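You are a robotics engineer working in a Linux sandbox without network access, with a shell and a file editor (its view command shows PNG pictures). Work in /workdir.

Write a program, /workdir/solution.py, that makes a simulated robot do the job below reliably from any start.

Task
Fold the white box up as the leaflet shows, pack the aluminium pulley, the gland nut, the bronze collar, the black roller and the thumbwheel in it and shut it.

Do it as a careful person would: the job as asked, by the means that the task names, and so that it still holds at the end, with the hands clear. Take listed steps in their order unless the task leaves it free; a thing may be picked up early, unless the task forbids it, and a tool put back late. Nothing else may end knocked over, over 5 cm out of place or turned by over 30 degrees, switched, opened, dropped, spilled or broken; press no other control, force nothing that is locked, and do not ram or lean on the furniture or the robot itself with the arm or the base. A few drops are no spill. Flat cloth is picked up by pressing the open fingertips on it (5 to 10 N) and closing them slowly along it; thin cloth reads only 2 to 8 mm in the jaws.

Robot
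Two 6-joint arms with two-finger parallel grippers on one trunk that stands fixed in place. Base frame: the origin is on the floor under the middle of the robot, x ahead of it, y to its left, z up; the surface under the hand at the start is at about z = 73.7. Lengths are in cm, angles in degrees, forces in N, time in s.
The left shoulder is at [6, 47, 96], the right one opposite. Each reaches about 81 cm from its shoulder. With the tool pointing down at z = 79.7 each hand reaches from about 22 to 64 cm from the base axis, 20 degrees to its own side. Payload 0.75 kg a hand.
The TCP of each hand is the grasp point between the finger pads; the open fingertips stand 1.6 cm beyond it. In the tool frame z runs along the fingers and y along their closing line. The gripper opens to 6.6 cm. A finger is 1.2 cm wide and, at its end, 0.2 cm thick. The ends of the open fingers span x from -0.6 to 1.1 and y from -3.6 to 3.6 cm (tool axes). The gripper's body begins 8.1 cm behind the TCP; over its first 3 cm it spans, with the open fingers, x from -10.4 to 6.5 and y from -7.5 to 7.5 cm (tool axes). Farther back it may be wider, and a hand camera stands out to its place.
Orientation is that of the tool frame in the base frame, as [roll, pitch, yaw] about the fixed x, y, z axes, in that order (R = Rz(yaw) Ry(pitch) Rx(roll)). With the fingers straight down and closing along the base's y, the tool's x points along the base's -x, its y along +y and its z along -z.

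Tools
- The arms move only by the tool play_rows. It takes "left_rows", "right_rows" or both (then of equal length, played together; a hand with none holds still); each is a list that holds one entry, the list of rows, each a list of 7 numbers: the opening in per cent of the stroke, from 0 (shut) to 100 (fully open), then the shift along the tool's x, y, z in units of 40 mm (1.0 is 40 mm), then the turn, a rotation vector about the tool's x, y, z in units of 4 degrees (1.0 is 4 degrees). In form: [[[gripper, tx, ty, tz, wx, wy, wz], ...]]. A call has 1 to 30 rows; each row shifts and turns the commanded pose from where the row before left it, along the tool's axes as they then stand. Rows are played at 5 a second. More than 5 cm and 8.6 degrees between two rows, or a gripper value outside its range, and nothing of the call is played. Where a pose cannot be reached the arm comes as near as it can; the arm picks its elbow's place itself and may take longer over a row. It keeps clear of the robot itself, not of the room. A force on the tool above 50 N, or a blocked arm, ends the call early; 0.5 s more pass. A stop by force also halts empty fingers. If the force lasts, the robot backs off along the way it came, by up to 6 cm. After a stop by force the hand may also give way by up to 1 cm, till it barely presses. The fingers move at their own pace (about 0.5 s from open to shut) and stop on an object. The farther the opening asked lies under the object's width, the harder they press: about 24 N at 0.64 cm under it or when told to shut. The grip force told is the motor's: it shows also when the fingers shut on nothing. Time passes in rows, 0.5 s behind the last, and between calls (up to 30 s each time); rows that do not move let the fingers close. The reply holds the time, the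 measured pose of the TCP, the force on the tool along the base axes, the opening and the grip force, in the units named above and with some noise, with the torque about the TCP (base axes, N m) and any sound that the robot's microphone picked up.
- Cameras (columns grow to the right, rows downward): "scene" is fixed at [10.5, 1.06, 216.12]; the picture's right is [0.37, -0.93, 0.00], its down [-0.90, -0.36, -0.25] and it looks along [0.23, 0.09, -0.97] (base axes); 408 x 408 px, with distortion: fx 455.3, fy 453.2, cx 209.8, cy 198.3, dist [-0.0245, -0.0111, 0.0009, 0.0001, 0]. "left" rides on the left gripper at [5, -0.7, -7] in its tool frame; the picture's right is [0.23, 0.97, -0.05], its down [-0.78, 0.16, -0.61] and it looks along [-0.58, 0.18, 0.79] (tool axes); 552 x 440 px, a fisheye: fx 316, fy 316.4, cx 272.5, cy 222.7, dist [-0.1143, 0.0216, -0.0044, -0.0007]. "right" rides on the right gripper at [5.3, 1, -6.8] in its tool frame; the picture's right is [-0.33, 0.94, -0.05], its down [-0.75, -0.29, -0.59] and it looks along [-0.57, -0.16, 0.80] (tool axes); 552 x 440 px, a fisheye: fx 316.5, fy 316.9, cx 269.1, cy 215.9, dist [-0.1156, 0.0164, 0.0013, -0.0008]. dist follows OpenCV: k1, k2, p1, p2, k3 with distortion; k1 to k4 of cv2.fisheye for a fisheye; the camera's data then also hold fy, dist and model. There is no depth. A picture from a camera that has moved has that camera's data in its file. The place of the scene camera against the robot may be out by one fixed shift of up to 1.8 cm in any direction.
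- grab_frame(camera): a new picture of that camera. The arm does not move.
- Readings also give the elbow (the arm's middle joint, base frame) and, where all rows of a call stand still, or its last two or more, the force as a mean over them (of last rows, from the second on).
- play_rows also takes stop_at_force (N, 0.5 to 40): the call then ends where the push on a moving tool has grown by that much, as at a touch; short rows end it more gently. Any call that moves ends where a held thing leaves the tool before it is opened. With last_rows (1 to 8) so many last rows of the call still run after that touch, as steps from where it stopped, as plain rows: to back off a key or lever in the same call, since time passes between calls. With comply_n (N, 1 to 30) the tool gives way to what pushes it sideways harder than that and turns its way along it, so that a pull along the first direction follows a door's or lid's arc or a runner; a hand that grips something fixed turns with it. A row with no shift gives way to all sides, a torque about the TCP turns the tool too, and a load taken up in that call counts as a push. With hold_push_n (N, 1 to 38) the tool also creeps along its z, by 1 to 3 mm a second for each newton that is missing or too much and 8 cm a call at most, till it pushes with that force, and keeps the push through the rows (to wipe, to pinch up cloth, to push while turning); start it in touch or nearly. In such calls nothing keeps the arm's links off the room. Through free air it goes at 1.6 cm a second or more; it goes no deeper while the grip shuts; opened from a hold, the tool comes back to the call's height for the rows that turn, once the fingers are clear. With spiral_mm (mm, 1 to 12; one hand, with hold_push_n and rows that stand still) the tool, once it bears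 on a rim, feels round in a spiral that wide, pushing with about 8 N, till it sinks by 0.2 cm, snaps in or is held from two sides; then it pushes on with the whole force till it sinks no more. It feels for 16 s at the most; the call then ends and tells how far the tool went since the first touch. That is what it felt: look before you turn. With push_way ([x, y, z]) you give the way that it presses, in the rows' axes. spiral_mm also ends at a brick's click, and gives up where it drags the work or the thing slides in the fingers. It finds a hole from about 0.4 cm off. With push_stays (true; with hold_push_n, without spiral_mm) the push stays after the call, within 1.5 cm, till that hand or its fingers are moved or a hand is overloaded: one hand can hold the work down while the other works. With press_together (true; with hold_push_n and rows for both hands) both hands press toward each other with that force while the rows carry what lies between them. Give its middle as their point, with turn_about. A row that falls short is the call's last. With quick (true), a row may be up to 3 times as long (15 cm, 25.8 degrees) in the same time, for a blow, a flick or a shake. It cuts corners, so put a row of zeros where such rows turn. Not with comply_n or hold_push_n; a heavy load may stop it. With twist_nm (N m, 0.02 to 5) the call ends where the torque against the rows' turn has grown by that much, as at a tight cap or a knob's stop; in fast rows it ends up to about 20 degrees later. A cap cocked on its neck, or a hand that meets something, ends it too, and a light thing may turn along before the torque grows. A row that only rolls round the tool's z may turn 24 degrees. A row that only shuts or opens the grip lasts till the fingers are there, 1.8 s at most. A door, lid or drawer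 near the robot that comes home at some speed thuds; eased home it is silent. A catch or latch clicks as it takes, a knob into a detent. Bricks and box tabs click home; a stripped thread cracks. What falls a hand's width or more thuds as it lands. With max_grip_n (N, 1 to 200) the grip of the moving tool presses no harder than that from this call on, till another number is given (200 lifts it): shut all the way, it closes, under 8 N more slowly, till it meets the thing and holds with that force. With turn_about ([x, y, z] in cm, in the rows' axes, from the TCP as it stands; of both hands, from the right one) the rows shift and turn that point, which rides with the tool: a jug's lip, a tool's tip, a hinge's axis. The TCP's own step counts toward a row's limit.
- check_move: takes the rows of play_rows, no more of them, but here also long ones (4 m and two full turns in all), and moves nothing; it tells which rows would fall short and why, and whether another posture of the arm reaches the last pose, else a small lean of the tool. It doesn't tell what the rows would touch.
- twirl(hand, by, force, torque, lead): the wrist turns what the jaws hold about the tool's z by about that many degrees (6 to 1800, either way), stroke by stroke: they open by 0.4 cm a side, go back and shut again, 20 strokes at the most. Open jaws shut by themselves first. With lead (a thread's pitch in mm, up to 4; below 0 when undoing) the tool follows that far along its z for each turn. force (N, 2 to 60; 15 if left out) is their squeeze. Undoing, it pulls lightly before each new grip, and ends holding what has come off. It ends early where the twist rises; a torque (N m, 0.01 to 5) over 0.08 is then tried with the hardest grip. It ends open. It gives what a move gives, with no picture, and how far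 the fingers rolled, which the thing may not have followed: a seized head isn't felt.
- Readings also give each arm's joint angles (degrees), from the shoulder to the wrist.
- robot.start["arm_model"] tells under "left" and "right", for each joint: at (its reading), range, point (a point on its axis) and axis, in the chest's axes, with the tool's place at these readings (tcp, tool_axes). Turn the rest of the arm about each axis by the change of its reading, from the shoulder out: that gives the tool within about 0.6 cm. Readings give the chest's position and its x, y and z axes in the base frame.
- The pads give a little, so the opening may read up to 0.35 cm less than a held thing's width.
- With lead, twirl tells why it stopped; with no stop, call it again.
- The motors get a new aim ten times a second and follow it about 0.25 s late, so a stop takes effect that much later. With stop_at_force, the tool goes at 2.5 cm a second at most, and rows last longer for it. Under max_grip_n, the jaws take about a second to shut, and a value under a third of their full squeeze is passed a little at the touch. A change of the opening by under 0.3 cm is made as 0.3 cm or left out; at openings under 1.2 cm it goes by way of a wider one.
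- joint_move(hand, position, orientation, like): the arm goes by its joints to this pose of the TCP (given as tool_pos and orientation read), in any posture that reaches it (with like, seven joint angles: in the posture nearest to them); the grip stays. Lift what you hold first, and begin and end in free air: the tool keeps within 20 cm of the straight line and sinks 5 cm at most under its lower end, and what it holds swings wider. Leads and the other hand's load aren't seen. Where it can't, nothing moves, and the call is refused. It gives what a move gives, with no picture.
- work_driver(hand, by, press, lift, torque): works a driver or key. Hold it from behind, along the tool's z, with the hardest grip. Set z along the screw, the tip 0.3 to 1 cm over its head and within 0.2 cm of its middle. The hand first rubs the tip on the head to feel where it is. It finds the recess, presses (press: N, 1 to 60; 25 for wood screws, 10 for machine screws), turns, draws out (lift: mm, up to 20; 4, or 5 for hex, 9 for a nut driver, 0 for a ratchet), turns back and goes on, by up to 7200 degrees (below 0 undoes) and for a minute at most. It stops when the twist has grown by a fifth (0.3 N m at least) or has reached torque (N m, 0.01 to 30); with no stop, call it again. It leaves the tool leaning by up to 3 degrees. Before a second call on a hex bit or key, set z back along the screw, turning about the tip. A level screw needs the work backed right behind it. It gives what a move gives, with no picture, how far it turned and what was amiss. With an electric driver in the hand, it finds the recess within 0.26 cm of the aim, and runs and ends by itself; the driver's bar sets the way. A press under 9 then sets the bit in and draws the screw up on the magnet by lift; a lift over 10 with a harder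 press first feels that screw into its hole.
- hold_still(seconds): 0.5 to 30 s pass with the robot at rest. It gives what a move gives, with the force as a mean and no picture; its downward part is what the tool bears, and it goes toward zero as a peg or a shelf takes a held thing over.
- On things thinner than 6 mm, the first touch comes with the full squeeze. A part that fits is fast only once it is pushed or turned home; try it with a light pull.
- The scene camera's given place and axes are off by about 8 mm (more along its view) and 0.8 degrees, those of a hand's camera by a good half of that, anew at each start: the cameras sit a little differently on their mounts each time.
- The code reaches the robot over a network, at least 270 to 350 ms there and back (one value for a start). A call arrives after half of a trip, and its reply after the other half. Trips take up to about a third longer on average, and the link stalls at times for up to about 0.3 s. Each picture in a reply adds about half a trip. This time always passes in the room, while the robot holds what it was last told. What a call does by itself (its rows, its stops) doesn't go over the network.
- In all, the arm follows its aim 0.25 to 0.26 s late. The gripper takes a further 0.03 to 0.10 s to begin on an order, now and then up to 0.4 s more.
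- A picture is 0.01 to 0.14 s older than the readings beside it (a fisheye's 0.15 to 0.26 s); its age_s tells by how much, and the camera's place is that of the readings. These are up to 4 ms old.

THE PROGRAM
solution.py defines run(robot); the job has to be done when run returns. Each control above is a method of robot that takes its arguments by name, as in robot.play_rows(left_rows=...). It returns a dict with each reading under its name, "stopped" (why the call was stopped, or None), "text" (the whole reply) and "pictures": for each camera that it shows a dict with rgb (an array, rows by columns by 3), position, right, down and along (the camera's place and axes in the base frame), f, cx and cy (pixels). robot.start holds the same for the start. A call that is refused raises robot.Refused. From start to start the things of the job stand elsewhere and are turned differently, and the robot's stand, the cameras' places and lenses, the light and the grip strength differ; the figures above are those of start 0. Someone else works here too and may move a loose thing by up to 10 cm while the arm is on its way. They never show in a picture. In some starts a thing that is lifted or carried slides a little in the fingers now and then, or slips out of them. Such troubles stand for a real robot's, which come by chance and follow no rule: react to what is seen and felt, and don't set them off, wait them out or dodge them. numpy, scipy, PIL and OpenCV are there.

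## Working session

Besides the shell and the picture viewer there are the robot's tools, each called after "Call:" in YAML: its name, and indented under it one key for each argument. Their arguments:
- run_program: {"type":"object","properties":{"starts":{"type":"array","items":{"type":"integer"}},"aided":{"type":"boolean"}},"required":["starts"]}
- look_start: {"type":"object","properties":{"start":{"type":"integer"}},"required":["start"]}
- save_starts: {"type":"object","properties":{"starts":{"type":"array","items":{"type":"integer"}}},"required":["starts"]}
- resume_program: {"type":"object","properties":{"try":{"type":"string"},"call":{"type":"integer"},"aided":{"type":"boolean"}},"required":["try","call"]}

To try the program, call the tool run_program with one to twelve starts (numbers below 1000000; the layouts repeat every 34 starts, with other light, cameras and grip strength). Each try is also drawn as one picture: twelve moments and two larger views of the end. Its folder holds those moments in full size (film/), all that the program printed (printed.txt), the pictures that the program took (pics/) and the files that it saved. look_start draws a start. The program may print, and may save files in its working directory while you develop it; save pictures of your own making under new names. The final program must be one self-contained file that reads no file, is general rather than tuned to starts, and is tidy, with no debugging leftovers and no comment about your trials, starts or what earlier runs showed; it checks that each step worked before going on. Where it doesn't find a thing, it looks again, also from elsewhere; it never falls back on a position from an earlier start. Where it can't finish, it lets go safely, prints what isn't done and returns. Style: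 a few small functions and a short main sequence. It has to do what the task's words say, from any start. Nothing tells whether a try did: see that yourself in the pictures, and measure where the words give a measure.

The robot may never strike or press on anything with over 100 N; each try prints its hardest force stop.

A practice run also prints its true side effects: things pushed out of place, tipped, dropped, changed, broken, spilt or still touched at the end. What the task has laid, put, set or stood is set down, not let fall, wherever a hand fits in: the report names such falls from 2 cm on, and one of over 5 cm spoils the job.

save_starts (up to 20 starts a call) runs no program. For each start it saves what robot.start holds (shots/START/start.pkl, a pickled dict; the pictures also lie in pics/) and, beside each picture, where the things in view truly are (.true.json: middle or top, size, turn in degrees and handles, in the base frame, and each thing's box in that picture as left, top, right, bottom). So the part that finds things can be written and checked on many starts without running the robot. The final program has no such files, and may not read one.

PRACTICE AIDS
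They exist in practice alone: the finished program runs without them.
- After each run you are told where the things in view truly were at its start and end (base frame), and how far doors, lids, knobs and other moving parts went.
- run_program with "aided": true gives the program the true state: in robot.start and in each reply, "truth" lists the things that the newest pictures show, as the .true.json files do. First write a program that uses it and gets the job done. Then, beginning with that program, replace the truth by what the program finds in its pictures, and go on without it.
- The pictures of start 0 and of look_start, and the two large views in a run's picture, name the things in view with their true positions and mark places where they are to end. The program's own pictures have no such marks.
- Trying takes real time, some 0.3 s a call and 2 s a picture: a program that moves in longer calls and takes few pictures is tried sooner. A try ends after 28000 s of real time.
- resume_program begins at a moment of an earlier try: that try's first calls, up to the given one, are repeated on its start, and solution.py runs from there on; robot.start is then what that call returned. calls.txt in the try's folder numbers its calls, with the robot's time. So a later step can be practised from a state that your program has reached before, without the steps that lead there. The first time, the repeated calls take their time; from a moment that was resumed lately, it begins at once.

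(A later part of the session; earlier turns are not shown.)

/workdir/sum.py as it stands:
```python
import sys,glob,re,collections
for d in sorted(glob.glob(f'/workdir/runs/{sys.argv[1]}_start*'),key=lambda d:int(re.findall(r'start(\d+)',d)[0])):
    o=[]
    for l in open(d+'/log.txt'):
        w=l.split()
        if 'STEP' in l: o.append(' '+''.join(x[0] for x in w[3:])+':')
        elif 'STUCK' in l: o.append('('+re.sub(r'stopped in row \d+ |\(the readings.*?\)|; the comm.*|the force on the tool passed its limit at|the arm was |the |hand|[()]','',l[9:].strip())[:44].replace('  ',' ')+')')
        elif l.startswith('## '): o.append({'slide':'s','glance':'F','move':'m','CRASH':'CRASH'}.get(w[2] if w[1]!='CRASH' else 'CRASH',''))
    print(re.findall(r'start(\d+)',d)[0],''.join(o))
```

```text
truly, at the end (base frame, cm): white box middle [30.2, -1.3, 73.2], turned 6.0 degrees; aluminium pulley middle [39.5, -33.7, 73.9], turned -105.0 degrees; white box inside top [30.2, -1.2, 73.3], turned 6.0 degrees; gland nut middle [44.6, 39.0, 73.9], turned 44.0 degrees; bronze collar middle [57.7, -36.2, 74.0], turned -9.0 degrees; black roller middle [27.7, 54.0, 73.9], turned 108.0 degrees; thumbwheel middle [66.2, -30.1, 73.9], turned 169.0 degrees; white box lid flap middle [27.0, 29.2, 73.2], turned to 0.7 degrees (shut 90.0, open 0.0); white box lid middle [28.0, 19.5, 73.2], turned to -0.0 degrees (shut 90.0, open 0.0); white box right lid wing middle [39.6, 21.0, 73.2], turned to 0.1 degrees (shut 90.0, open 0.0); white box wall top middle [31.4, -13.1, 77.0], turned to 54.5 degrees (shut 90.0, open 0.0); white box inner wall middle [31.2, -10.7, 78.1], turned to 64.2 degrees (shut 90.0, open 0.0)
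truly, parts that move: white box left back ear turns from 90 (shut) to 0 (open) degrees: 0 at the start, -73.9 to 159.5 on the way, 84.8 at the end; white box left lid wing turns from 90 (shut) to 0 (open) degrees: 0 at the start, 0 to 0.1 on the way, 0.1 at the end; white box back wall turns from 90 (shut) to 0 (open) degrees: -0 at the start, -2.1 to 0.2 on the way, 0 at the end; white box lid turns from 90 (shut) to 0 (open) degrees: 0 at the start, -0.1 to 2.1 on the way, -0 at the end; white box left side turns from 90 (shut) to 0 (open) degrees: 0 at the start, 0 to 159.8 on the way, 86.6 at the end; white box lid flap turns from 90 (shut) to 0 (open) degrees: 0 at the start, -0.1 to 1.2 on the way, 0.7 at the end; white box right lid wing turns from 90 (shut) to 0 (open) degrees: 0 at the start, 0 to 0.1 on the way, 0.1 at the end; white box right back ear turns from 90 (shut) to 0 (open) degrees: 0 at the start, -70.7 to 158.9 on the way, 84.7 at the end
Not done: the lid does not stay folded.

start 5: the program ran to its end; ended at 1016 s after 481 calls; force stops 0; side effects: none; picture: runs/044_start5/film.png
truly, at the start (base frame, cm): white box middle [44.8, 9.7, 73.8], turned 41.0 degrees; aluminium pulley middle [44.2, -32.3, 74.6], turned -116.0 degrees; white box inside top [44.7, 9.8, 74.0], turned 41.0 degrees; gland nut middle [61.1, 39.1, 74.6], turned 17.0 degrees; bronze collar middle [34.8, -21.5, 74.7], turned -132.0 degrees; black roller middle [53.9, 30.7, 74.6], turned -44.0 degrees; thumbwheel middle [62.3, -18.6, 74.5], turned 67.0 degrees; white box right back ear middle [47.3, 26.1, 73.8], turned to 0.0 degrees (shut 90.0, open 0.0); white box right lid wing middle [39.6, 33.4, 73.8], turned to 0.0 degrees (shut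 90.0, open 0.0); white box back wall middle [37.7, 17.8, 73.8], turned to -0.0 degrees (shut 90.0, open 0.0); white box lid middle [31.0, 25.4, 73.8], turned to -0.0 degrees (shut 90.0, open 0.0); white box right side middle [54.4, 18.1, 73.8], turned to 0.0 degrees (shut 90.0, open 0.0); white box lid flap middle [24.6, 32.8, 73.8], turned to 0.0 degrees (shut 90.0, open 0.0); white box left front ear middle [42.4, -6.7, 73.8], turned to -0.0 degrees (shut 90.0, open 0.0); white box left side middle [35.3, 1.3, 73.8], turned to 0.0 degrees (shut 90.0, open 0.0); white box left back ear middle [28.2, 9.3, 73.8], turned to 0.0 degrees (shut 90.0, open 0.0)
truly, at the end (base frame, cm): white box middle [36.0, -4.7, 73.8], turned 3.0 degrees; aluminium pulley middle [44.2, -32.3, 74.6], turned -116.0 degrees; white box inside top [36.0, -4.6, 74.0], turned 3.0 degrees; gland nut middle [61.1, 39.1, 74.6], turned 17.0 degrees; bronze collar middle [33.8, -38.3, 74.7], turned -169.0 degrees; black roller middle [54.0, 45.7, 74.6], turned -27.0 degrees; thumbwheel middle [62.3, -18.6, 74.5], turned 67.0 degrees; white box lid flap middle [34.3, 25.9, 73.8], turned to 0.0 degrees (shut 90.0, open 0.0); white box wall top middle [36.7, -16.2, 78.1], turned to 32.9 degrees (shut 90.0, open 0.0); white box inner wall middle [36.5, -14.0, 79.4], turned to 72.8 degrees (shut 90.0, open 0.0); white box left front ear middle [29.1, -13.2, 76.6], turned to 85.6 degrees (shut 90.0, open 0.0); white box lid middle [34.8, 16.2, 73.8], turned to -0.0 degrees (shut 90.0, open 0.0); white box front wall middle [36.6, -14.5, 75.8], turned to 49.5 degrees (shut 90.0, open 0.0); white box left lid wing middle [23.2, 15.8, 73.8], turned to 0.1 degrees (shut 90.0, open 0.0)
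truly, parts that move: white box right back ear turns from 90 (shut) to 0 (open) degrees: 0 at the start, -75.5 to 158.4 on the way, 84.6 at the end; white box right lid wing turns from 90 (shut) to 0 (open) degrees: 0 at the start, 0 to 0.1 on the way, 0.1 at the end; white box back wall turns from 90 (shut) to 0 (open) degrees: -0 at the start, -0.6 to 0.4 on the way, -0 at the end; white box lid turns from 90 (shut) to 0 (open) degrees: -0 at the start, -0.1 to 1.2 on the way, -0 at the end; white box right side turns from 90 (shut) to 0 (open) degrees: 0 at the start, 0 to 160.4 on the way, 89.9 at the end; white box lid flap turns from 90 (shut) to 0 (open) degrees: 0 at the start, 0 to 0 on the way, 0 at the end; white box left front ear turns from 90 (shut) to 0 (open) degrees: -0 at the start, -69.9 to 160.6 on the way, 85.6 at the end; white box left side turns from 90 (shut) to 0 (open) degrees: 0 at the start, -0.9 to 158.7 on the way, 86.2 at the end
Not done: the inner wall does not stay folded.

start 8: the program ran to its end; ended at 408 s after 217 calls; force stops 0; side effects: none; picture: runs/044_start8/film.png
truly, at the start (base frame, cm): white box middle [42.7, 7.3, 74.7], turned -13.0 degrees; aluminium pulley middle [47.4, 45.8, 75.5], turned -64.0 degrees; white box inside top [42.8, 7.5, 74.9], turned -13.0 degrees; gland nut middle [45.3, -24.3, 75.5], turned -122.0 degrees; bronze collar middle [59.8, 39.2, 75.6], turned -95.0 degrees; black roller middle [30.6, -29.8, 75.5], turned 140.0 degrees; thumbwheel middle [35.3, -17.7, 75.4], turned -39.0 degrees; white box inner wall middle [39.0, -8.7, 74.7], turned to -0.0 degrees (shut 90.0, open 0.0); white box wall top middle [39.7, -6.0, 74.7], turned to -0.0 degrees (shut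 90.0, open 0.0); white box front wall middle [40.3, -3.2, 74.7], turned to -0.0 degrees (shut 90.0, open 0.0); white box left front ear middle [27.9, -0.3, 74.7], turned to -0.0 degrees (shut 90.0, open 0.0); white box left back ear middle [32.7, 20.5, 74.7], turned to 0.0 degrees (shut 90.0, open 0.0); white box left side middle [30.3, 10.1, 74.7], turned to 0.0 degrees (shut 90.0, open 0.0); white box left lid wing middle [36.1, 30.6, 74.7], turned to 0.0 degrees (shut 90.0, open 0.0); white box back wall middle [45.1, 17.8, 74.7], turned to -0.0 degrees (shut 90.0, open 0.0); white box right front ear middle [52.7, -6.0, 74.7], turned to -0.0 degrees (shut 90.0, open 0.0)
truly, at the end (base frame, cm): white box middle [40.5, 3.7, 74.7], turned -33.0 degrees; aluminium pulley middle [47.4, 45.8, 75.5], turned -64.0 degrees; white box inside top [40.6, 3.8, 74.9], turned -33.0 degrees; gland nut middle [45.3, -24.3, 75.5], turned -122.0 degrees; bronze collar middle [61.8, 49.9, 75.6], turned -101.0 degrees; black roller middle [30.6, -29.8, 75.5], turned 140.0 degrees; thumbwheel middle [37.3, -34.3, 75.4], turned -92.0 degrees; white box left lid wing middle [42.5, 27.8, 74.7], turned to 0.0 degrees (shut 90.0, open 0.0); white box left back ear middle [35.8, 19.6, 74.8], turned to 0.5 degrees (shut 90.0, open 0.0); white box lid flap middle [57.4, 29.3, 74.7], turned to -0.0 degrees (shut 90.0, open 0.0)
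truly, parts that move: white box inner wall turns from 90 (shut) to 0 (open) degrees: -0 at the start, -0.1 to -0 on the way, -0.1 at the end; white box wall top turns from 90 (shut) to 0 (open) degrees: -0 at the start, -0 to 0.1 on the way, 0 at the end; white box front wall turns from 90 (shut) to 0 (open) degrees: -0 at the start, -0 to 0.7 on the way, 0.1 at the end; white box left front ear turns from 90 (shut) to 0 (open) degrees: -0 at the start, -0 to -0 on the way, 0 at the end; white box left back ear turns from 90 (shut) to 0 (open) degrees: 0 at the start, 0 to 0.5 on the way, 0.5 at the end; white box left side turns from 90 (shut) to 0 (open) degrees: 0 at the start, 0 to 0.1 on the way, 0.1 at the end; white box left lid wing turns from 90 (shut) to 0 (open) degrees: 0 at the start, 0 to 0 on the way, 0 at the end; white box back wall turns from 90 (shut) to 0 (open) degrees: -0 at the start, -0 to -0 on the way, -0 at the end
Not done: the far side does not stay folded.

start 12: the program ran to its end; ended at 949 s after 453 calls; force stops 0; side effects: none; picture: runs/044_start12/film.png
truly, at the start (base frame, cm): white box middle [43.9, 9.1, 73.3], turned 173.0 degrees; aluminium pulley middle [36.0, -40.5, 74.1], turned -73.0 degrees; white box inside top [43.9, 9.0, 73.5], turned 173.0 degrees; gland nut middle [42.1, -44.0, 74.1], turned -56.0 degrees; bronze collar middle [36.8, 37.7, 74.2], turned -108.0 degrees; black roller middle [28.2, -32.1, 74.1], turned -7.0 degrees; thumbwheel middle [58.3, 34.6, 74.0], turned -93.0 degrees; white box lid flap middle [40.1, -21.3, 73.3], turned to 0.0 degrees (shut 90.0, open 0.0); white box lid middle [41.3, -11.6, 73.3], turned to 0.0 degrees (shut 90.0, open 0.0); white box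 right lid wing middle [29.7, -10.5, 73.3], turned to 0.0 degrees (shut 90.0, open 0.0); white box right side middle [31.3, 10.7, 73.3], turned to 0.0 degrees (shut 90.0, open 0.0); white box left lid wing middle [52.9, -13.4, 73.3], turned to 0.0 degrees (shut 90.0, open 0.0); white box right front ear middle [32.7, 21.4, 73.3], turned to -0.0 degrees (shut 90.0, open 0.0); white box right back ear middle [30.0, 0.1, 73.3], turned to 0.0 degrees (shut 90.0, open 0.0); white box back wall middle [42.6, -1.5, 73.3], turned to -0.0 degrees (shut 90.0, open 0.0); white box front wall middle [45.3, 19.8, 73.3], turned to -0.0 degrees (shut 90.0, open 0.0)
truly, at the end (base frame, cm): white box middle [35.1, 5.5, 73.3], turned 176.0 degrees; aluminium pulley middle [36.0, -40.5, 74.1], turned -73.0 degrees; white box inside top [35.1, 5.4, 73.5], turned 176.0 degrees; gland nut middle [42.1, -44.0, 74.1], turned -56.0 degrees; bronze collar middle [36.8, 37.7, 74.2], turned -108.0 degrees; black roller middle [48.3, -49.8, 74.1], turned -104.0 degrees; thumbwheel middle [58.3, 34.6, 74.0], turned -93.0 degrees; white box lid flap middle [32.9, -25.1, 73.3], turned to 0.0 degrees (shut 90.0, open 0.0); white box wall top middle [36.0, 17.4, 77.3], turned to 32.8 degrees (shut 90.0, open 0.0); white box inner wall middle [35.8, 15.2, 78.8], turned to 74.1 degrees (shut 90.0, open 0.0); white box right front ear middle [28.4, 14.1, 76.0], turned to 85.5 degrees (shut 90.0, open 0.0); white box front wall middle [35.9, 15.5, 75.1], turned to 44.8 degrees (shut 90.0, open 0.0); white box lid middle [33.6, -15.3, 73.3], turned to -0.7 degrees (shut 90.0, open 0.0); white box right lid wing middle [21.9, -14.8, 73.3], turned to 0.1 degrees (shut 90.0, open 0.0)
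truly, parts that move: white box lid flap turns from 90 (shut) to 0 (open) degrees: 0 at the start, 0 to 0 on the way, 0 at the end; white box lid turns from 90 (shut) to 0 (open) degrees: 0 at the start, -0.7 to 1.2 on the way, -0.7 at the end; white box right lid wing turns from 90 (shut) to 0 (open) degrees: 0 at the start, 0 to 0.1 on the way, 0.1 at the end; white box right side turns from 90 (shut) to 0 (open) degrees: 0 at the start, 0 to 160.1 on the way, 87.6 at the end; white box left lid wing turns from 90 (shut) to 0 (open) degrees: 0 at the start, 0 to 0.1 on the way, 0.1 at the end; white box right front ear turns from 90 (shut) to 0 (open) degrees: -0 at the start, -74.8 to 159.9 on the way, 85.5 at the end; white box right back ear turns from 90 (shut) to 0 (open) degrees: 0 at the start, -74.8 to 159.1 on the way, 85.1 at the end; white box back wall turns from 90 (shut) to 0 (open) degrees: -0 at the start, -0.6 to 16.4 on the way, 0.5 at the end
Not done: the inner wall does not stay folded.

start 14: the program ran to its end; ended at 933 s after 464 calls; force stops 0; side effects: none; picture: runs/044_start14/film.png
truly, at the start (base frame, cm): white box middle [44.0, -3.3, 75.0], turned 174.0 degrees; aluminium pulley middle [37.4, -40.9, 75.8], turned 174.0 degrees; white box inside top [44.0, -3.5, 75.2], turned 174.0 degrees; gland nut middle [63.5, -31.6, 75.8], turned 44.0 degrees; bronze collar middle [46.2, 26.6, 75.9], turned -147.0 degrees; black roller middle [55.4, 40.5, 75.8], turned -87.0 degrees; thumbwheel middle [72.4, -41.1, 75.7], turned -74.0 degrees; white box right front ear middle [32.5, 8.7, 75.0], turned to -0.0 degrees (shut 90.0, open 0.0); white box right side middle [31.4, -2.0, 75.0], turned to -0.0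 degrees (shut 90.0, open 0.0); white box front wall middle [45.2, 7.3, 75.0], turned to -0.0 degrees (shut 90.0, open 0.0); white box wall top middle [45.5, 10.2, 75.0], turned to -0.0 degrees (shut 90.0, open 0.0); white box inner wall middle [45.8, 13.0, 75.0], turned to -0.0 degrees (shut 90.0, open 0.0); white box right back ear middle [30.3, -12.6, 75.0], turned to 0.0 degrees (shut 90.0, open 0.0); white box back wall middle [42.9, -14.0, 75.0], turned to -0.0 degrees (shut 90.0, open 0.0); white box left front ear middle [57.8, 6.0, 75.0], turned to -0.0 degrees (shut 90.0, open 0.0); white box left side middle [56.7, -4.7, 75.0], turned to 0.0 degrees (shut 90.0, open 0.0)
truly, at the end (base frame, cm): white box middle [38.3, 2.6, 75.0], turned -170.0 degrees; aluminium pulley middle [43.5, -56.0, 75.8], turned 180.0 degrees; white box inside top [38.3, 2.5, 75.2], turned -170.0 degrees; gland nut middle [63.5, -31.6, 75.8], turned 44.0 degrees; bronze collar middle [47.6, 34.0, 75.9], turned -137.0 degrees; black roller middle [55.4, 40.5, 75.8], turned -87.0 degrees; thumbwheel middle [72.4, -41.1, 75.7], turned -74.0 degrees; white box lid flap middle [43.5, -27.6, 75.0], turned to 0.0 degrees (shut 90.0, open 0.0); white box right lid wing middle [30.4, -20.3, 75.0], turned to 0.1 degrees (shut 90.0, open 0.0); white box inner wall middle [36.7, 11.8, 80.5], turned to 74.4 degrees (shut 90.0, open 0.0); white box lid middle [41.9, -18.0, 75.0], turned to -0.0 degrees (shut 90.0, open 0.0); white box front wall middle [36.6, 12.3, 77.0], turned to 49.1 degrees (shut 90.0, open 0.0); white box right front ear middle [29.7, 9.3, 77.7], turned to 85.6 degrees (shut 90.0, open 0.0)
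truly, parts that move: white box right front ear turns from 90 (shut) to 0 (open) degrees: -0 at the start, -73.6 to 160.1 on the way, 85.6 at the end; white box right side turns from 90 (shut) to 0 (open) degrees: -0 at the start, -0 to 159.6 on the way, 88.2 at the end; white box front wall turns from 90 (shut) to 0 (open) degrees: -0 at the start, -2.9 to 90.7 on the way, 49.1 at the end; white box wall top turns from 90 (shut) to 0 (open) degrees: -0 at the start, -0.3 to 58.3 on the way, 32.8 at the end; white box inner wall turns from 90 (shut) to 0 (open) degrees: -0 at the start, -0 to 126.6 on the way, 74.4 at the end; white box right back ear turns from 90 (shut) to 0 (open) degrees: 0 at the start, -73.6 to 159.9 on the way, 84.9 at the end; white box back wall turns from 90 (shut) to 0 (open) degrees: -0 at the start, -2.2 to 0.9 on the way, -0 at the end; white box left front ear turns from 90 (shut) to 0 (open) degrees: -0 at the start, -74.5 to 158.6 on the way, 86.1 at the end
Not done: the inner wall does not stay folded.

start 16: the program ran to its end; ended at 452 s after 238 calls; force stops 0; side effects: none; picture: runs/044_start16/film.png
truly, at the start (base frame, cm): white box middle [43.2, -6.0, 73.7], turned 29.0 degrees; aluminium pulley middle [40.2, -34.8, 74.4], turned 12.0 degrees; white box inside top [43.1, -5.9, 73.8], turned 29.0 degrees; gland nut middle [31.4, -31.3, 74.4], turned -62.0 degrees; bronze collar middle [53.2, -29.8, 74.5], turned 45.0 degrees; black roller middle [64.6, 8.9, 74.4], turned -127.0 degrees; thumbwheel middle [39.7, 35.3, 74.4], turned 120.0 degrees; white box lid middle [32.9, 12.2, 73.7], turned to -0.0 degrees (shut 90.0, open 0.0); white box back wall middle [37.9, 3.3, 73.7], turned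 to -0.0 degrees (shut 90.0, open 0.0); white box left front ear middle [37.4, -21.6, 73.7], turned to -0.0 degrees (shut 90.0, open 0.0); white box lid flap middle [28.1, 20.7, 73.7], turned to 0.0 degrees (shut 90.0, open 0.0); white box right lid wing middle [42.9, 18.2, 73.7], turned to 0.0 degrees (shut 90.0, open 0.0); white box inner wall middle [51.2, -20.4, 73.7], turned to -0.0 degrees (shut 90.0, open 0.0); white box left lid wing middle [22.6, 6.8, 73.7], turned to 0.0 degrees (shut 90.0, open 0.0); white box wall top middle [49.8, -17.9, 73.7], turned to -0.0 degrees (shut 90.0, open 0.0); white box front wall middle [48.4, -15.4, 73.7], turned to -0.0 degrees (shut 90.0, open 0.0)
truly, at the end (base frame, cm): white box middle [36.0, -8.9, 73.7], turned 6.0 degrees; aluminium pulley middle [39.4, -42.6, 74.4], turned 0.0 degrees; white box inside top [36.0, -8.7, 73.8], turned 6.0 degrees; gland nut middle [30.8, -44.0, 74.4], turned -70.0 degrees; bronze collar middle [55.8, -38.7, 74.5], turned 35.0 degrees; black roller middle [64.6, 8.9, 74.4], turned -127.0 degrees; thumbwheel middle [39.7, 35.3, 74.4], turned 120.0 degrees; white box inner wall middle [37.8, -25.2, 73.7], turned to 0.4 degrees (shut 90.0, open 0.0); white box lid flap middle [32.6, 21.6, 73.7], turned to -0.0 degrees (shut 90.0, open 0.0); white box left front ear middle [24.5, -21.0, 73.7], turned to 0.0 degrees (shut 90.0, open 0.0); white box wall top middle [37.5, -22.4, 73.7], turned to 0.5 degrees (shut 90.0, open 0.0); white box front wall middle [37.1, -19.6, 73.7], turned to 0.2 degrees (shut 90.0, open 0.0); white box right front ear middle [49.0, -17.6, 76.2], turned to -38.4 degrees (shut 90.0, open 0.0)
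truly, parts that move: white box lid turns from 90 (shut) to 0 (open) degrees: -0 at the start, -0 to 1.3 on the way, 0 at the end; white box back wall turns from 90 (shut) to 0 (open) degrees: -0 at the start, -0 to -0 on the way, -0 at the end; white box left front ear turns from 90 (shut) to 0 (open) degrees: -0 at the start, -0 to -0 on the way, 0 at the end; white box lid flap turns from 90 (shut) to 0 (open) degrees: 0 at the start, 0 to 0 on the way, -0 at the end; white box right lid wing turns from 90 (shut) to 0 (open) degrees: 0 at the start, 0 to 0 on the way, 0 at the end; white box inner wall turns from 90 (shut) to 0 (open) degrees: -0 at the start, -0 to 0.4 on the way, 0.4 at the end; white box left lid wing turns from 90 (shut) to 0 (open) degrees: 0 at the start, 0 to 0 on the way, -0 at the end; white box wall top turns from 90 (shut) to 0 (open) degrees: -0 at the start, -0 to 0.6 on the way, 0.5 at the end
Not done: the near side does not stay folded.

start 27: the program ran to its end; ended at 992 s after 472 calls; force stops 0; side effects: none; picture: runs/044_start27/film.png
truly, at the start (base frame, cm): white box middle [37.9, -6.2, 73.5], turned 164.0 degrees; aluminium pulley middle [41.7, -40.4, 74.3], turned -12.0 degrees; white box inside top [37.9, -6.3, 73.7], turned 164.0 degrees; gland nut middle [32.3, 17.8, 74.3], turned -68.0 degrees; bronze collar middle [30.1, -44.7, 74.4], turned -178.0 degrees; black roller middle [44.2, -46.6, 74.3], turned 158.0 degrees; thumbwheel middle [59.1, -7.5, 74.2], turned 159.0 degrees; white box right side middle [25.7, -2.7, 73.5], turned to 0.0 degrees (shut 90.0, open 0.0); white box right back ear middle [22.8, -12.9, 73.5], turned to 0.0 degrees (shut 90.0, open 0.0); white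 box right front ear middle [28.7, 7.7, 73.5], turned to -0.0 degrees (shut 90.0, open 0.0); white box back wall middle [35.0, -16.5, 73.5], turned to -0.0 degrees (shut 90.0, open 0.0); white box front wall middle [40.9, 4.1, 73.5], turned to -0.0 degrees (shut 90.0, open 0.0); white box wall top middle [41.7, 6.9, 73.5], turned to -0.0 degrees (shut 90.0, open 0.0); white box inner wall middle [42.5, 9.6, 73.5], turned to -0.0 degrees (shut 90.0, open 0.0); white box right lid wing middle [20.9, -23.4, 73.5], turned to 0.0 degrees (shut 90.0, open 0.0); white box left side middle [50.2, -9.7, 73.5], turned to 0.0 degrees (shut 90.0, open 0.0)
truly, at the end (base frame, cm): white box middle [33.4, 1.1, 73.5], turned -173.0 degrees; aluminium pulley middle [52.6, -47.7, 74.3], turned 38.0 degrees; white box inside top [33.4, 0.9, 73.7], turned -173.0 degrees; gland nut middle [32.0, 36.2, 74.3], turned -73.0 degrees; bronze collar middle [30.1, -44.7, 74.4], turned -178.0 degrees; black roller middle [44.2, -46.6, 74.3], turned 158.0 degrees; thumbwheel middle [60.9, -49.8, 74.2], turned 135.0 degrees; white box lid flap middle [37.3, -29.4, 73.6], turned to 0.7 degrees (shut 90.0, open 0.0); white box right lid wing middle [24.5, -21.5, 73.5], turned to 0.1 degrees (shut 90.0, open 0.0); white box lid middle [36.1, -19.7, 73.5], turned to -0.0 degrees (shut 90.0, open 0.0); white box wall top middle [32.4, 8.9, 78.7], turned to 81.1 degrees (shut 90.0, open 0.0); white box left lid wing middle [47.7, -18.5, 73.5], turned to 0.3 degrees (shut 90.0, open 0.0)
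truly, parts that move: white box right side turns from 90 (shut) to 0 (open) degrees: 0 at the start, 0 to 160.3 on the way, 90.2 at the end; white box right back ear turns from 90 (shut) to 0 (open) degrees: 0 at the start, -75.4 to 160.2 on the way, 85.3 at the end; white box right front ear turns from 90 (shut) to 0 (open) degrees: -0 at the start, -75.4 to 159.8 on the way, 89.6 at the end; white box back wall turns from 90 (shut) to 0 (open) degrees: -0 at the start, -0.4 to 0.6 on the way, 0 at the end; white box front wall turns from 90 (shut) to 0 (open) degrees: -0 at the start, -2.3 to 90.6 on the way, 89.5 at the end; white box wall top turns from 90 (shut) to 0 (open) degrees: -0 at the start, -0.2 to 98.3 on the way, 81.1 at the end; white box inner wall turns from 90 (shut) to 0 (open) degrees: -0 at the start, -0 to 107.7 on the way, 98 at the end; white box right lid wing turns from 90 (shut) to 0 (open) degrees: 0 at the start, 0 to 0.1 on the way, 0.1 at the end
Not done: the lid does not stay folded.

start 30: the program ran to its end; ended at 338 s after 190 calls; force stops 0; side effects: none; picture: runs/044_start30/film.png
truly, at the start (base frame, cm): white box middle [35.9, -4.0, 73.4], turned 1.0 degrees; aluminium pulley middle [28.9, -34.8, 74.1], turned 72.0 degrees; white box inside top [35.9, -3.8, 73.5], turned 1.0 degrees; gland nut middle [50.5, 39.0, 74.1], turned -65.0 degrees; bronze collar middle [56.7, -38.1, 74.2], turned -22.0 degrees; black roller middle [39.8, 32.3, 74.1], turned 122.0 degrees; thumbwheel middle [49.5, -32.0, 74.1], turned 165.0 degrees; white box back wall middle [35.7, 6.8, 73.4], turned to -0.0 degrees (shut 90.0, open 0.0); white box lid middle [35.5, 17.0, 73.4], turned to 0.0 degrees (shut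 90.0, open 0.0); white box right back ear middle [48.4, 6.9, 73.4], turned to 0.0 degrees (shut 90.0, open 0.0); white box right lid wing middle [47.2, 17.5, 73.4], turned to 0.0 degrees (shut 90.0, open 0.0); leaflet middle [63.9, 8.0, 86.5], turned -72.0 degrees; white box right side middle [48.6, -3.7, 73.4], turned to 0.0 degrees (shut 90.0, open 0.0); white box lid flap middle [35.3, 26.7, 73.4], turned to 0.0 degrees (shut 90.0, open 0.0); white box left lid wing middle [23.8, 17.1, 73.4], turned to 0.0 degrees (shut 90.0, open 0.0); white box left back ear middle [23.0, 6.5, 73.4], turned to 0.0 degrees (shut 90.0, open 0.0)
truly, at the end (base frame, cm): white box middle [35.4, -4.5, 73.4], turned 4.0 degrees; aluminium pulley middle [28.9, -34.8, 74.1], turned 72.0 degrees; white box inside top [35.4, -4.4, 73.5], turned 4.0 degrees; gland nut middle [50.5, 39.0, 74.1], turned -65.0 degrees; bronze collar middle [56.7, -38.1, 74.2], turned -22.0 degrees; black roller middle [58.1, 35.7, 74.1], turned 179.0 degrees; thumbwheel middle [49.5, -32.0, 74.1], turned 165.0 degrees; white box lid flap middle [33.0, 26.1, 73.4], turned to 0.2 degrees (shut 90.0, open 0.0); white box inner wall middle [36.6, -20.9, 73.4], turned to -0.0 degrees (shut 90.0, open 0.0); white box wall top middle [36.4, -18.1, 73.4], turned to -0.0 degrees (shut 90.0, open 0.0); white box lid middle [33.8, 16.3, 73.4], turned to 0.1 degrees (shut 90.0, open 0.0); white box left lid wing middle [22.1, 15.8, 73.4], turned to 0.0 degrees (shut 90.0, open 0.0); white box left front ear middle [23.5, -16.2, 73.4], turned to 0.2 degrees (shut 90.0, open 0.0); white box front wall middle [36.2, -15.2, 73.4], turned to 0.2 degrees (shut 90.0, open 0.0); white box right lid wing middle [45.4, 17.5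, 73.4], turned to 0.0 degrees (shut 90.0, open 0.0)
truly, parts that move: white box back wall turns from 90 (shut) to 0 (open) degrees: -0 at the start, -0.3 to -0 on the way, -0.1 at the end; white box lid turns from 90 (shut) to 0 (open) degrees: 0 at the start, 0 to 1.1 on the way, 0.1 at the end; white box right back ear turns from 90 (shut) to 0 (open) degrees: 0 at the start, -76.9 to 0.4 on the way, -38.2 at the end; white box right lid wing turns from 90 (shut) to 0 (open) degrees: 0 at the start, -0.2 to 0 on the way, 0 at the end; white box right side turns from 90 (shut) to 0 (open) degrees: 0 at the start, 0 to 160.7 on the way, 88.1 at the end; white box lid flap turns from 90 (shut) to 0 (open) degrees: 0 at the start, 0 to 0.3 on the way, 0.2 at the end; white box left lid wing turns from 90 (shut) to 0 (open) degrees: 0 at the start, 0 to 0 on the way, 0 at the end; white box left back ear turns from 90 (shut) to 0 (open) degrees: 0 at the start, 0 to 0.4 on the way, 0.4 at the end
Not done: the near side does not stay folded.

start 33: the program ran to its end; ended at 958 s after 479 calls; force stops 0; side effects: none; picture: runs/044_start33/film.png
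truly, at the start (base frame, cm): white box middle [36.2, -4.0, 73.9], turned -14.0 degrees; aluminium pulley middle [41.4, 38.1, 74.6], turned 138.0 degrees; white box inside top [36.2, -3.8, 74.0], turned -14.0 degrees; gland nut middle [23.5, 44.4, 74.6], turned 172.0 degrees; bronze collar middle [31.3, -27.0, 74.7], turned -46.0 degrees; black roller middle [54.8, -20.8, 74.6], turned -105.0 degrees; thumbwheel middle [45.8, -26.6, 74.6], turned 16.0 degrees; white box front wall middle [33.6, -14.4, 73.9], turned to -0.0 degrees (shut 90.0, open 0.0); white box wall top middle [32.9, -17.2, 73.9], turned to -0.0 degrees (shut 90.0, open 0.0); white box inner wall middle [32.2, -20.0, 73.9], turned to -0.0 degrees (shut 90.0, open 0.0); white box back wall middle [38.8, 6.4, 73.9], turned to -0.0 degrees (shut 90.0, open 0.0); white box left back ear middle [26.5, 9.4, 73.9], turned to 0.0 degrees (shut 90.0, open 0.0); white box lid middle [41.3, 16.3, 73.9], turned to 0.0 degrees (shut 90.0, open 0.0); white box left lid wing middle [30.1, 19.5, 73.9], turned to 0.0 degrees (shut 90.0, open 0.0); white box left front ear middle [21.3, -11.3, 73.9], turned to -0.0 degrees (shut 90.0, open 0.0); white box right front ear middle [45.9, -17.5, 73.9], turned to -0.0 degrees (shut 90.0, open 0.0)
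truly, at the end (base frame, cm): white box middle [30.7, -1.6, 73.9], turned 2.0 degrees; aluminium pulley middle [50.3, 48.0, 74.6], turned -176.0 degrees; white box inside top [30.7, -1.5, 74.0], turned 2.0 degrees; gland nut middle [23.5, 44.4, 74.6], turned 172.0 degrees; bronze collar middle [28.2, -36.1, 74.7], turned -62.0 degrees; black roller middle [58.3, -32.2, 74.6], turned -118.0 degrees; thumbwheel middle [50.5, -34.0, 74.6], turned 5.0 degrees; white box lid flap middle [29.4, 29.0, 73.9], turned to 0.6 degrees (shut 90.0, open 0.0); white box lid middle [29.8, 19.3, 73.9], turned to 0.0 degrees (shut 90.0, open 0.0); white box right lid wing middle [41.4, 20.1, 73.9], turned to 0.2 degrees (shut 90.0, open 0.0); white box left lid wing middle [18.1, 19.1, 73.9], turned to 0.1 degrees (shut 90.0, open 0.0); white box wall top middle [31.0, -9.5, 79.0], turned to 81.4 degrees (shut 90.0, open 0.0); white box front wall middle [31.0, -9.8, 76.4], turned to 89.5 degrees (shut 90.0, open 0.0)
truly, parts that move: white box front wall turns from 90 (shut) to 0 (open) degrees: -0 at the start, -1.2 to 90.6 on the way, 89.5 at the end; white box wall top turns from 90 (shut) to 0 (open) degrees: -0 at the start, -0.2 to 97.9 on the way, 81.4 at the end; white box inner wall turns from 90 (shut) to 0 (open) degrees: -0 at the start, -0 to 106.8 on the way, 97.7 at the end; white box back wall turns from 90 (shut) to 0 (open) degrees: -0 at the start, -1.8 to 0.3 on the way, -0 at the end; white box left back ear turns from 90 (shut) to 0 (open) degrees: 0 at the start, -73.2 to 159.1 on the way, 84.8 at the end; white box lid turns from 90 (shut) to 0 (open) degrees: 0 at the start, 0 to 1.8 on the way, 0 at the end; white box left lid wing turns from 90 (shut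) to 0 (open) degrees: 0 at the start, 0 to 0.1 on the way, 0.1 at the end; white box left front ear turns from 90 (shut) to 0 (open) degrees: -0 at the start, -73.2 to 159.9 on the way, 89.6 at the end
Not done: the lid does not stay folded.
```

```bash
cd /workdir; python sum.py 044; grep -c click runs/044_start*/log.txt | tr '\n' ' '; python seg.py 0 'back wall' 0 0:4 B Lid Fl box; python seg.py 0 'back wall' 3 0:4 B Lid Fl box;  for a in 0 1 3; do python seg.py 8 'far side' $a 0:4 Rs box; python seg.py 16 'near side' $a 0:4 Ls box;  python seg.py 30 'near side' $a 0:4 Ls box; done
```

```text
0  fs:sF ns:sF nfe:F nbe:F fbe:msF ffe:sF fw:F bw:sF(left holds nothing)F(left holds nothing)F(left holds nothing)F(left holds nothing)sF(left holds nothing)
1  fs:mF ns:msFF nfe:F nbe:F fbe:sF ffe:sF fw:F bw:sF(left holds nothing)F(left holds nothing)F(left holds nothing)sF(left holds nothing)F(left holds nothing)
3  fs:mmsF ns:sF nfe:F nbe:F fbe:sF ffe:sF fw:F bw:sF(left : 62 N )F(left holds nothing)F(left : 66 N )F(left : 61 N )F(left : 62 N )
4  fs:msFF ns:sF nfe:F nbe:F fbe:sF ffe:sF fw:FF bw:msF(left holds nothing)F(left holds nothing)F(left holds nothing)sF(left holds nothing)F(left holds nothing)
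5  fs:msF ns:msF nfe:F nbe:F fbe:sF ffe:sF fw:FFFFF
8  fs:mmssF(right : blocked on something outside)F(right : blocked on something outside)F(right : blocked on something outside)F(right : blocked on something outside)F(right : blocked on something outside)
12  fs:sF ns:msF nfe:F nbe:F fbe:sF ffe:sF fw:FFFFF
14  fs:sF ns:msF nfe:F nbe:F fbe:sF ffe:msF fw:FFFFF
16  fs:mmmsssF ns:s(right cannot reach [51.9 -4.8 77. ])s(right cannot reach [51.9 -4.7 77. ])s(right cannot reach [52. -4.6 77. ])s(right cannot reach [51.9 -4.7 77. ])s(right cannot reach [51.9 -4.7 77. ])
27  fs:mmsF ns:msF nfe:F nbe:F fbe:sF ffe:sF fw:F bw:sF(right holds nothing)F(right holds nothing)F(right holds nothing)F(right holds nothing)F(right holds nothing)
30  fs:msF ns:s(right cannot reach [50.9 -1.6 76.9])s(right cannot reach [50.9 -1.7 76.9])s(right cannot reach [50.9 -1.6 76.9])s(right cannot reach [50.9 -1.6 76.9])s(right cannot reach [50.9 -1.6 76.9])
33  fs:mmF ns:msF nfe:F nbe:F fbe:msF ffe:sF fw:F bw:sF(left holds nothing)F(left holds nothing)F(left holds nothing)F(left holds nothing)sF(left holds nothing)
runs/044_start0/log.txt:1 runs/044_start1/log.txt:1 runs/044_start12/log.txt:0 runs/044_start14/log.txt:0 runs/044_start16/log.txt:0 runs/044_start27/log.txt:1 runs/044_start3/log.txt:0 runs/044_start30/log.txt:0 runs/044_start33/log.txt:1 runs/044_start4/log.txt:0 runs/044_start5/log.txt:0 runs/044_start8/log.txt:0 -- 0 left 692.0
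[.1 30.1 11.4]e[.2 -.2 0] -0 -0 0 [34.7 2.0 -5.9 .0]
[-.1 29.9 1.4]e[.1 .2 .1]p[0 -16 -2] -0 -0 0 [34.7 2.1 -6.0 .0]
[-.2 30.7 3.7]e[.0 .1 .0] -0 0 1 [34.8 2.1 -6.1 .0]
[0 20.3 15.8]e[.1 -.1 .2]w0.0 -0 0 1 [34.8 2.1 -6.2 .0]
-- 0 left 840.0
[.4 30.2 11.3]e[.3 -.1 -.1] -0 0 1 [33.1 -.2 -7.0 .0]
[.1 29.8 1.4]e[0 0 .1]p[-0 -22 -2] -0 0 1 [33.1 -.2 -7.0 .0]
[.3 30.7 3.7]e[.1 .0 .1] -0 0 1 [33.2 -.2 -6.9 .0]
[.3 20.2 15.8]e[.1 -.1 .2]w0.0 -0 0 1 [33.2 -.2 -7.0 .0]
-- 8 right 225.0
[12.5 -2.6 11.7]e[-.1 0 .7] 0 [40.7 4.8 -24.0 .0]
[12.1 -2.5 1.0]e[.0 .1 .2]p[-18 0 -2] 0 [40.7 4.8 -23.8 .0]
[12.5 -6.1 9.4]e[.0 .4 -.3] 1 [40.7 4.6 -25.7 .0]
-- 8 right 264.0
[12.5 -2.5 11.7]e[-.1 .0 .8] 1 [40.7 4.6 -25.9 .0]
[12.1 -2.4 1.0]e[0 .1 .2]p[-20 -0 -2] 0 [40.6 4.6 -25.9 .0]
[12.5 -6.1 9.4]e[-.1 .4 -.3] 1 [40.6 4.5 -27.6 .0]
-- 8 right 341.0
[12.6 -2.1 12.2]e[.0 .4 1.3] 1 [40.6 4.1 -29.5 .0]
[12.2 -2.5 1.0]e[.1 -.1 .2]p[-25 -0 -2] 1 [40.6 4.1 -29.6 .0]
[12.8 -6.3 9.5]e[0 .3 -.3] 1 [40.6 3.9 -31.4 .0]Traceback (most recent call last):
  File "/workdir/seg.py", line 5, in <module>
    i=[i for i,w in enumerate(L) if ' '.join(w[2:])=='STEP '+name][int(nth)]; j=[j for j in range(i,len(L)) if L[j][2]=='glance'][int(sys.argv[3])]
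                                                                                ~~~~~~~~~~~~~~~~~~~~~~~~~~~~~~~~~~~~~~~~~~~~~~~~~^^^^^^^^^^^^^^^^^^
IndexError: list index out of range
Traceback (most recent call last):
  File "/workdir/seg.py", line 5, in <module>
    i=[i for i,w in enumerate(L) if ' '.join(w[2:])=='STEP '+name][int(nth)]; j=[j for j in range(i,len(L)) if L[j][2]=='glance'][int(sys.argv[3])]
                                                                                ~~~~~~~~~~~~~~~~~~~~~~~~~~~~~~~~~~~~~~~~~~~~~~~~~^^^^^^^^^^^^^^^^^^
IndexError: list index out of range
Traceback (most recent call last):
  File "/workdir/seg.py", line 5, in <module>
    i=[i for i,w in enumerate(L) if ' '.join(w[2:])=='STEP '+name][int(nth)]; j=[j for j in range(i,len(L)) if L[j][2]=='glance'][int(sys.argv[3])]
                                                                                ~~~~~~~~~~~~~~~~~~~~~~~~~~~~~~~~~~~~~~~~~~~~~~~~~^^^^^^^^^^^^^^^^^^
IndexError: list index out of range
Traceback (most recent call last):
  File "/workdir/seg.py", line 5, in <module>
    i=[i for i,w in enumerate(L) if ' '.join(w[2:])=='STEP '+name][int(nth)]; j=[j for j in range(i,len(L)) if L[j][2]=='glance'][int(sys.argv[3])]
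                                                                                ~~~~~~~~~~~~~~~~~~~~~~~~~~~~~~~~~~~~~~~~~~~~~~~~~^^^^^^^^^^^^^^^^^^
IndexError: list index out of range
Traceback (most recent call last):
  File "/workdir/seg.py", line 5, in <module>
    i=[i for i,w in enumerate(L) if ' '.join(w[2:])=='STEP '+name][int(nth)]; j=[j for j in range(i,len(L)) if L[j][2]=='glance'][int(sys.argv[3])]
                                                                                ~~~~~~~~~~~~~~~~~~~~~~~~~~~~~~~~~~~~~~~~~~~~~~~~~^^^^^^^^^^^^^^^^^^
IndexError: list index out of range
Traceback (most recent call last):
  File "/workdir/seg.py", line 5, in <module>
    i=[i for i,w in enumerate(L) if ' '.join(w[2:])=='STEP '+name][int(nth)]; j=[j for j in range(i,len(L)) if L[j][2]=='glance'][int(sys.argv[3])]
                                                                                ~~~~~~~~~~~~~~~~~~~~~~~~~~~~~~~~~~~~~~~~~~~~~~~~~^^^^^^^^^^^^^^^^^^
IndexError: list index out of range
```

```bash
cd /workdir && for s in 5 14 3; do python seg.py $s 'front wall' 0 10 F T I Lfe Rfe; done;  python seg.py 5 'front wall' 1 0 F T I Lfe Rfe
```

```text
-- 5 right 607.0
[-.1 -16.8 2.5]e[.0 .0 .1]w3.6 0 -0 -0 86 85
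[-.7 -8.6 6.5]e[-.5 .8 .0]p[0 5 -2]w3.6 0 -0 -0 86 85
[-.8 -8.0 5.3]e[-.7 .3 -.5]p[0 3 -8]w3.6 0 -0 -0 86 85
[-.1 -7.7 4.3]e[.0 0 -.1]p[-0 -0 -1]w3.6 0 -0 -0 86 85
[-.3 -8.7 2.6]e[-.2 -.9 -1.1]p[-0 -3 -11]w3.6 0 -0 -0 86 85
[-.2 -7.6 3.2]e[-.1 .2 0]p[-0 -0 -1]w3.6 0 -0 -0 86 85
[0 -7.8 2.7]e[.1 .1 0]p[-0 -0 -1]w3.6 0 -0 -0 86 85
[.1 -7.8 1.8]e[.2 -.1 .0]p[-0 -1 -1]w3.6 0 -0 -0 86 85
[.1 -7.9 .8]e[.2 -.1 .0]p[-0 -1 -1]w3.6 0 -0 -0 86 85
[.5 -9.2 .6]e[.6 -1.0 -.2]p[-0 -5 0]w3.6 0 -0 -0 86 85
[.5 -10.5 .5]e[.6 -1.0 -.3]p[-0 -5 0]w3.6 0 -0 -0 86 85
[1.2 -13.7 0]e[1.3 -3.0 -.5]p[-0 -16 -10]w3.6 -0 0 0 86 85
[-.1 -9.4 9.1]e[.0 .1 .1]w3.6 -0 0 0 86 85
[-.3 -8.8 4.4]e[-.3 -1.0 -4.6] -0 0 0 85 85
[.1 -7.7 9.1]e[.2 .1 .1] -0 0 0 85 85
-- 14 left 583.0
[-.3 -16.4 2.5]e[-.1 .1 .1]w3.6 32 6 24 84 87
[.1 -8.8 6.6]e[.2 .3 .1]p[0 5 -2]w3.6 88 8 27 89 89
[.1 -7.7 5.9]e[.2 .3 .0]p[0 3 -8]w3.6 90 16 44 90 90
[.1 -7.2 4.4]e[.2 .1 0]p[-0 -1 -8]w3.6 90 25 74 91 90
[.0 -7.7 3.4]e[.1 -.2 -.3]p[-0 -3 -11]w3.6 90 26 104 91 90
[-.1 -7.6 3.1]e[.0 -.1 -.1]p[-0 -3 -8]w3.6 90 25 113 91 90
[-.2 -7.6 2.8]e[-.1 0 .1]p[-0 -3 -7]w3.6 90 23 120 90 90
[-.4 -7.5 2.0]e[-.3 -.1 .2]p[-0 -4 -7]w3.6 90 24 126 90 90
[-.5 -7.5 1.3]e[-.4 .0 .5]p[-0 -6 -7]w3.6 90 28 127 90 90
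[-.5 -7.6 .8]e[-.4 -.2 -.1]p[-0 -7 -8]w3.6 90 32 126 90 90
[-.5 -7.9 .7]e[-.4 .1 -.1]p[-0 -5 0]w3.7 90 34 126 90 90
[-.5 -8.2 .6]e[-.4 0 -.2]p[-0 -9 1]w3.7 90 37 126 90 90
[-.5 -8.8 .4]e[-.4 -.4 -.4]p[-0 -13 1]w3.8 91 46 126 90 90
[-.5 -9.3 .4]e[-.4 -.3 -.4]p[-0 -13 1]w3.8 91 54 125 90 90
[-.4 -9.5 .1]e[-.3 -.1 -.4]p[-0 -16 -10]w3.9 91 58 122 90 90
[0 -8.2 9.1]e[.1 .2 .1]w3.6 52 30 74 86 86
[0 -7.9 5.5]e[.1 -.2 -3.5] 45 33 89 86 86
[-.2 -7.6 9.2]e[-.1 .1 .2] 47 30 74 86 85
-- 3 right 585.0
[.0 -16.6 2.6]e[.0 0 .1]w3.6 31 17 12 85 85
[-.2 -8.9 6.5]e[-.2 .3 .0]p[0 5 -2]w3.6 87 21 13 89 89
[-.2 -7.7 5.9]e[-.2 .3 .0]p[0 3 -8]w3.6 90 34 21 90 90
[-.2 -7.2 4.5]e[-.2 .2 .1]p[-0 -1 -8]w3.6 90 65 25 90 90
[-.2 -7.6 3.6]e[-.1 -.1 -.1]p[-0 -3 -11]w3.6 87 93 25 89 89
[-.1 -7.8 3.4]e[-.1 -.2 .2]p[-0 -3 -10]w3.6 88 98 35 90 90
[.1 -8.0 2.7]e[.1 -.3 .0]p[-0 -4 -10]w3.6 89 98 53 90 90
[.3 -8.0 1.8]e[.3 -.5 .0]p[-0 -5 -9]w3.6 89 97 62 90 90
[.4 -7.7 1.4]e[.4 -.1 .5]p[-0 -6 -7]w3.6 89 97 62 90 90
[.4 -7.8 1.3]e[.4 -.1 .4]p[-0 -7 -8]w3.6 89 97 62 90 90
[.5 -7.8 1.3]e[.4 .3 .5]p[0 -5 0]w3.7 89 97 62 90 90
[.4 -7.8 1.3]e[.4 .2 .5]p[0 -9 1]w3.7 89 97 62 90 90
[.4 -7.9 1.3]e[.4 .2 .5]p[0 -13 1]w3.8 89 97 63 90 90
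[.4 -8.0 1.3]e[.4 .2 .5]p[0 -17 2]w3.9 89 96 63 90 90
[.4 -8.0 1.3]e[.4 .1 .5]p[0 -21 2]w3.9 89 95 65 90 90
[.5 -8.2 1.3]e[.4 .1 .5]p[0 -24 2]w4.0 89 92 69 90 90
[.4 -8.5 1.3]e[.4 -.2 .5]p[0 -24 2]w3.9 89 83 83 90 90
[.5 -8.6 1.3]e[.4 .0 .5]p[0 -24 2]w3.9 89 80 87 90 90
[.4 -8.7 1.3]e[.4 .1 .5]p[0 -24 2]w3.9 89 77 92 90 90
[.4 -8.8 1.3]e[.4 .1 .5]p[0 -24 2]w3.9 89 75 95 90 90
[.4 -9.0 1.3]e[.4 .0 .5]p[0 -24 2]w3.9 89 72 100 90 90
[.4 -9.2 1.3]e[.4 0 .5]p[0 -24 2]w3.9 90 70 105 90 90
[.5 -9.2 .9]e[.5 -.2 .4]p[0 -16 -10]w3.8 90 70 109 90 90
[.1 -7.9 9.0]e[.1 -.1 0]w3.7 90 70 109 90 90
[-.2 -7.9 5.7]e[-.2 -.2 -3.3] 90 70 109 90 90
[.1 -7.7 9.0]e[.1 .1 0] 90 70 109 90 90
-- 5 right 694.0
[.3 -16.1 11.0]e[.2 .1 -.1] 0 0 0 85 85
[-.1 -15.6 .9]e[-.2 .1 -.1]p[-0 20 -2] -0 0 -0 85 85
[.1 -16.5 4.2]e[.1 -.1 .1] 0 -0 -0 85 85
[-.2 -15.5 2.2]e[0 .0 .1] 0 -0 -0 85 85
[.0 -13.9 5.3]e[.2 .3 .4]p[0 1 4] 0 -0 -0 85 85
[-.2 -12.1 7.1]e[.0 .1 .1]p[0 0 0] 0 -0 -0 85 85
[-.1 -10.0 8.4]e[.1 .0 .1] 0 -0 -0 85 85
[-.1 -7.7 9.3]e[.1 .0 .0] 0 -0 -0 85 85
[-.1 -5.9 9.5]e[.1 .1 .0] 0 -0 -0 85 85
[-.1 -14.8 13.7]e[.1 .2 .1] 0 -0 -0 85 85
[-.1 -17.0 2.6]e[.1 0 .1]w3.6 0 -0 -0 85 85
[-.6 -8.8 6.7]e[-.5 .7 .1]p[-0 5 -2]w3.6 0 -0 -0 85 85
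[-.9 -8.1 5.2]e[-.7 .3 -.6]p[-0 3 -8]w3.6 0 -0 -0 85 85
[-.1 -7.8 4.4]e[.1 .0 0]p[0 -0 -0]w3.6 0 -0 -0 85 85
[-.3 -8.7 2.6]e[-.2 -.8 -1.1]p[0 -3 -11]w3.6 0 -0 -0 85 85
[-.2 -7.9 3.1]e[0 .1 -.1]p[0 -0 -1]w3.6 0 -0 -0 85 85
[-.1 -7.9 2.8]e[.1 .0 .0]p[0 -0 -1]w3.6 0 -0 -0 85 85
[-.1 -8.0 1.8]e[.1 -.1 0]p[0 -1 -1]w3.6 0 -0 -0 85 85
[-.1 -8.0 .8]e[.1 -.1 0]p[0 -0 -1]w3.6 0 -0 -0 85 85
[.6 -9.3 .7]e[.7 -1.0 -.1]p[0 -5 0]w3.6 0 -0 -0 85 85
[.5 -10.6 .6]e[.6 -1.0 -.2]p[0 -5 0]w3.6 0 -0 -0 85 85
[1.3 -14.2 0]e[1.4 -3.3 -.5]p[0 -16 -10]w3.6 -0 0 -0 85 85
[.0 -9.5 9.1]e[.1 .1 .1]w3.6 -0 0 -0 85 85
[-.5 -9.0 4.2]e[-.3 -1.1 -4.8] -0 0 -0 84 85
[-.1 -7.7 9.1]e[.1 .1 .1] -0 0 -0 84 85
```

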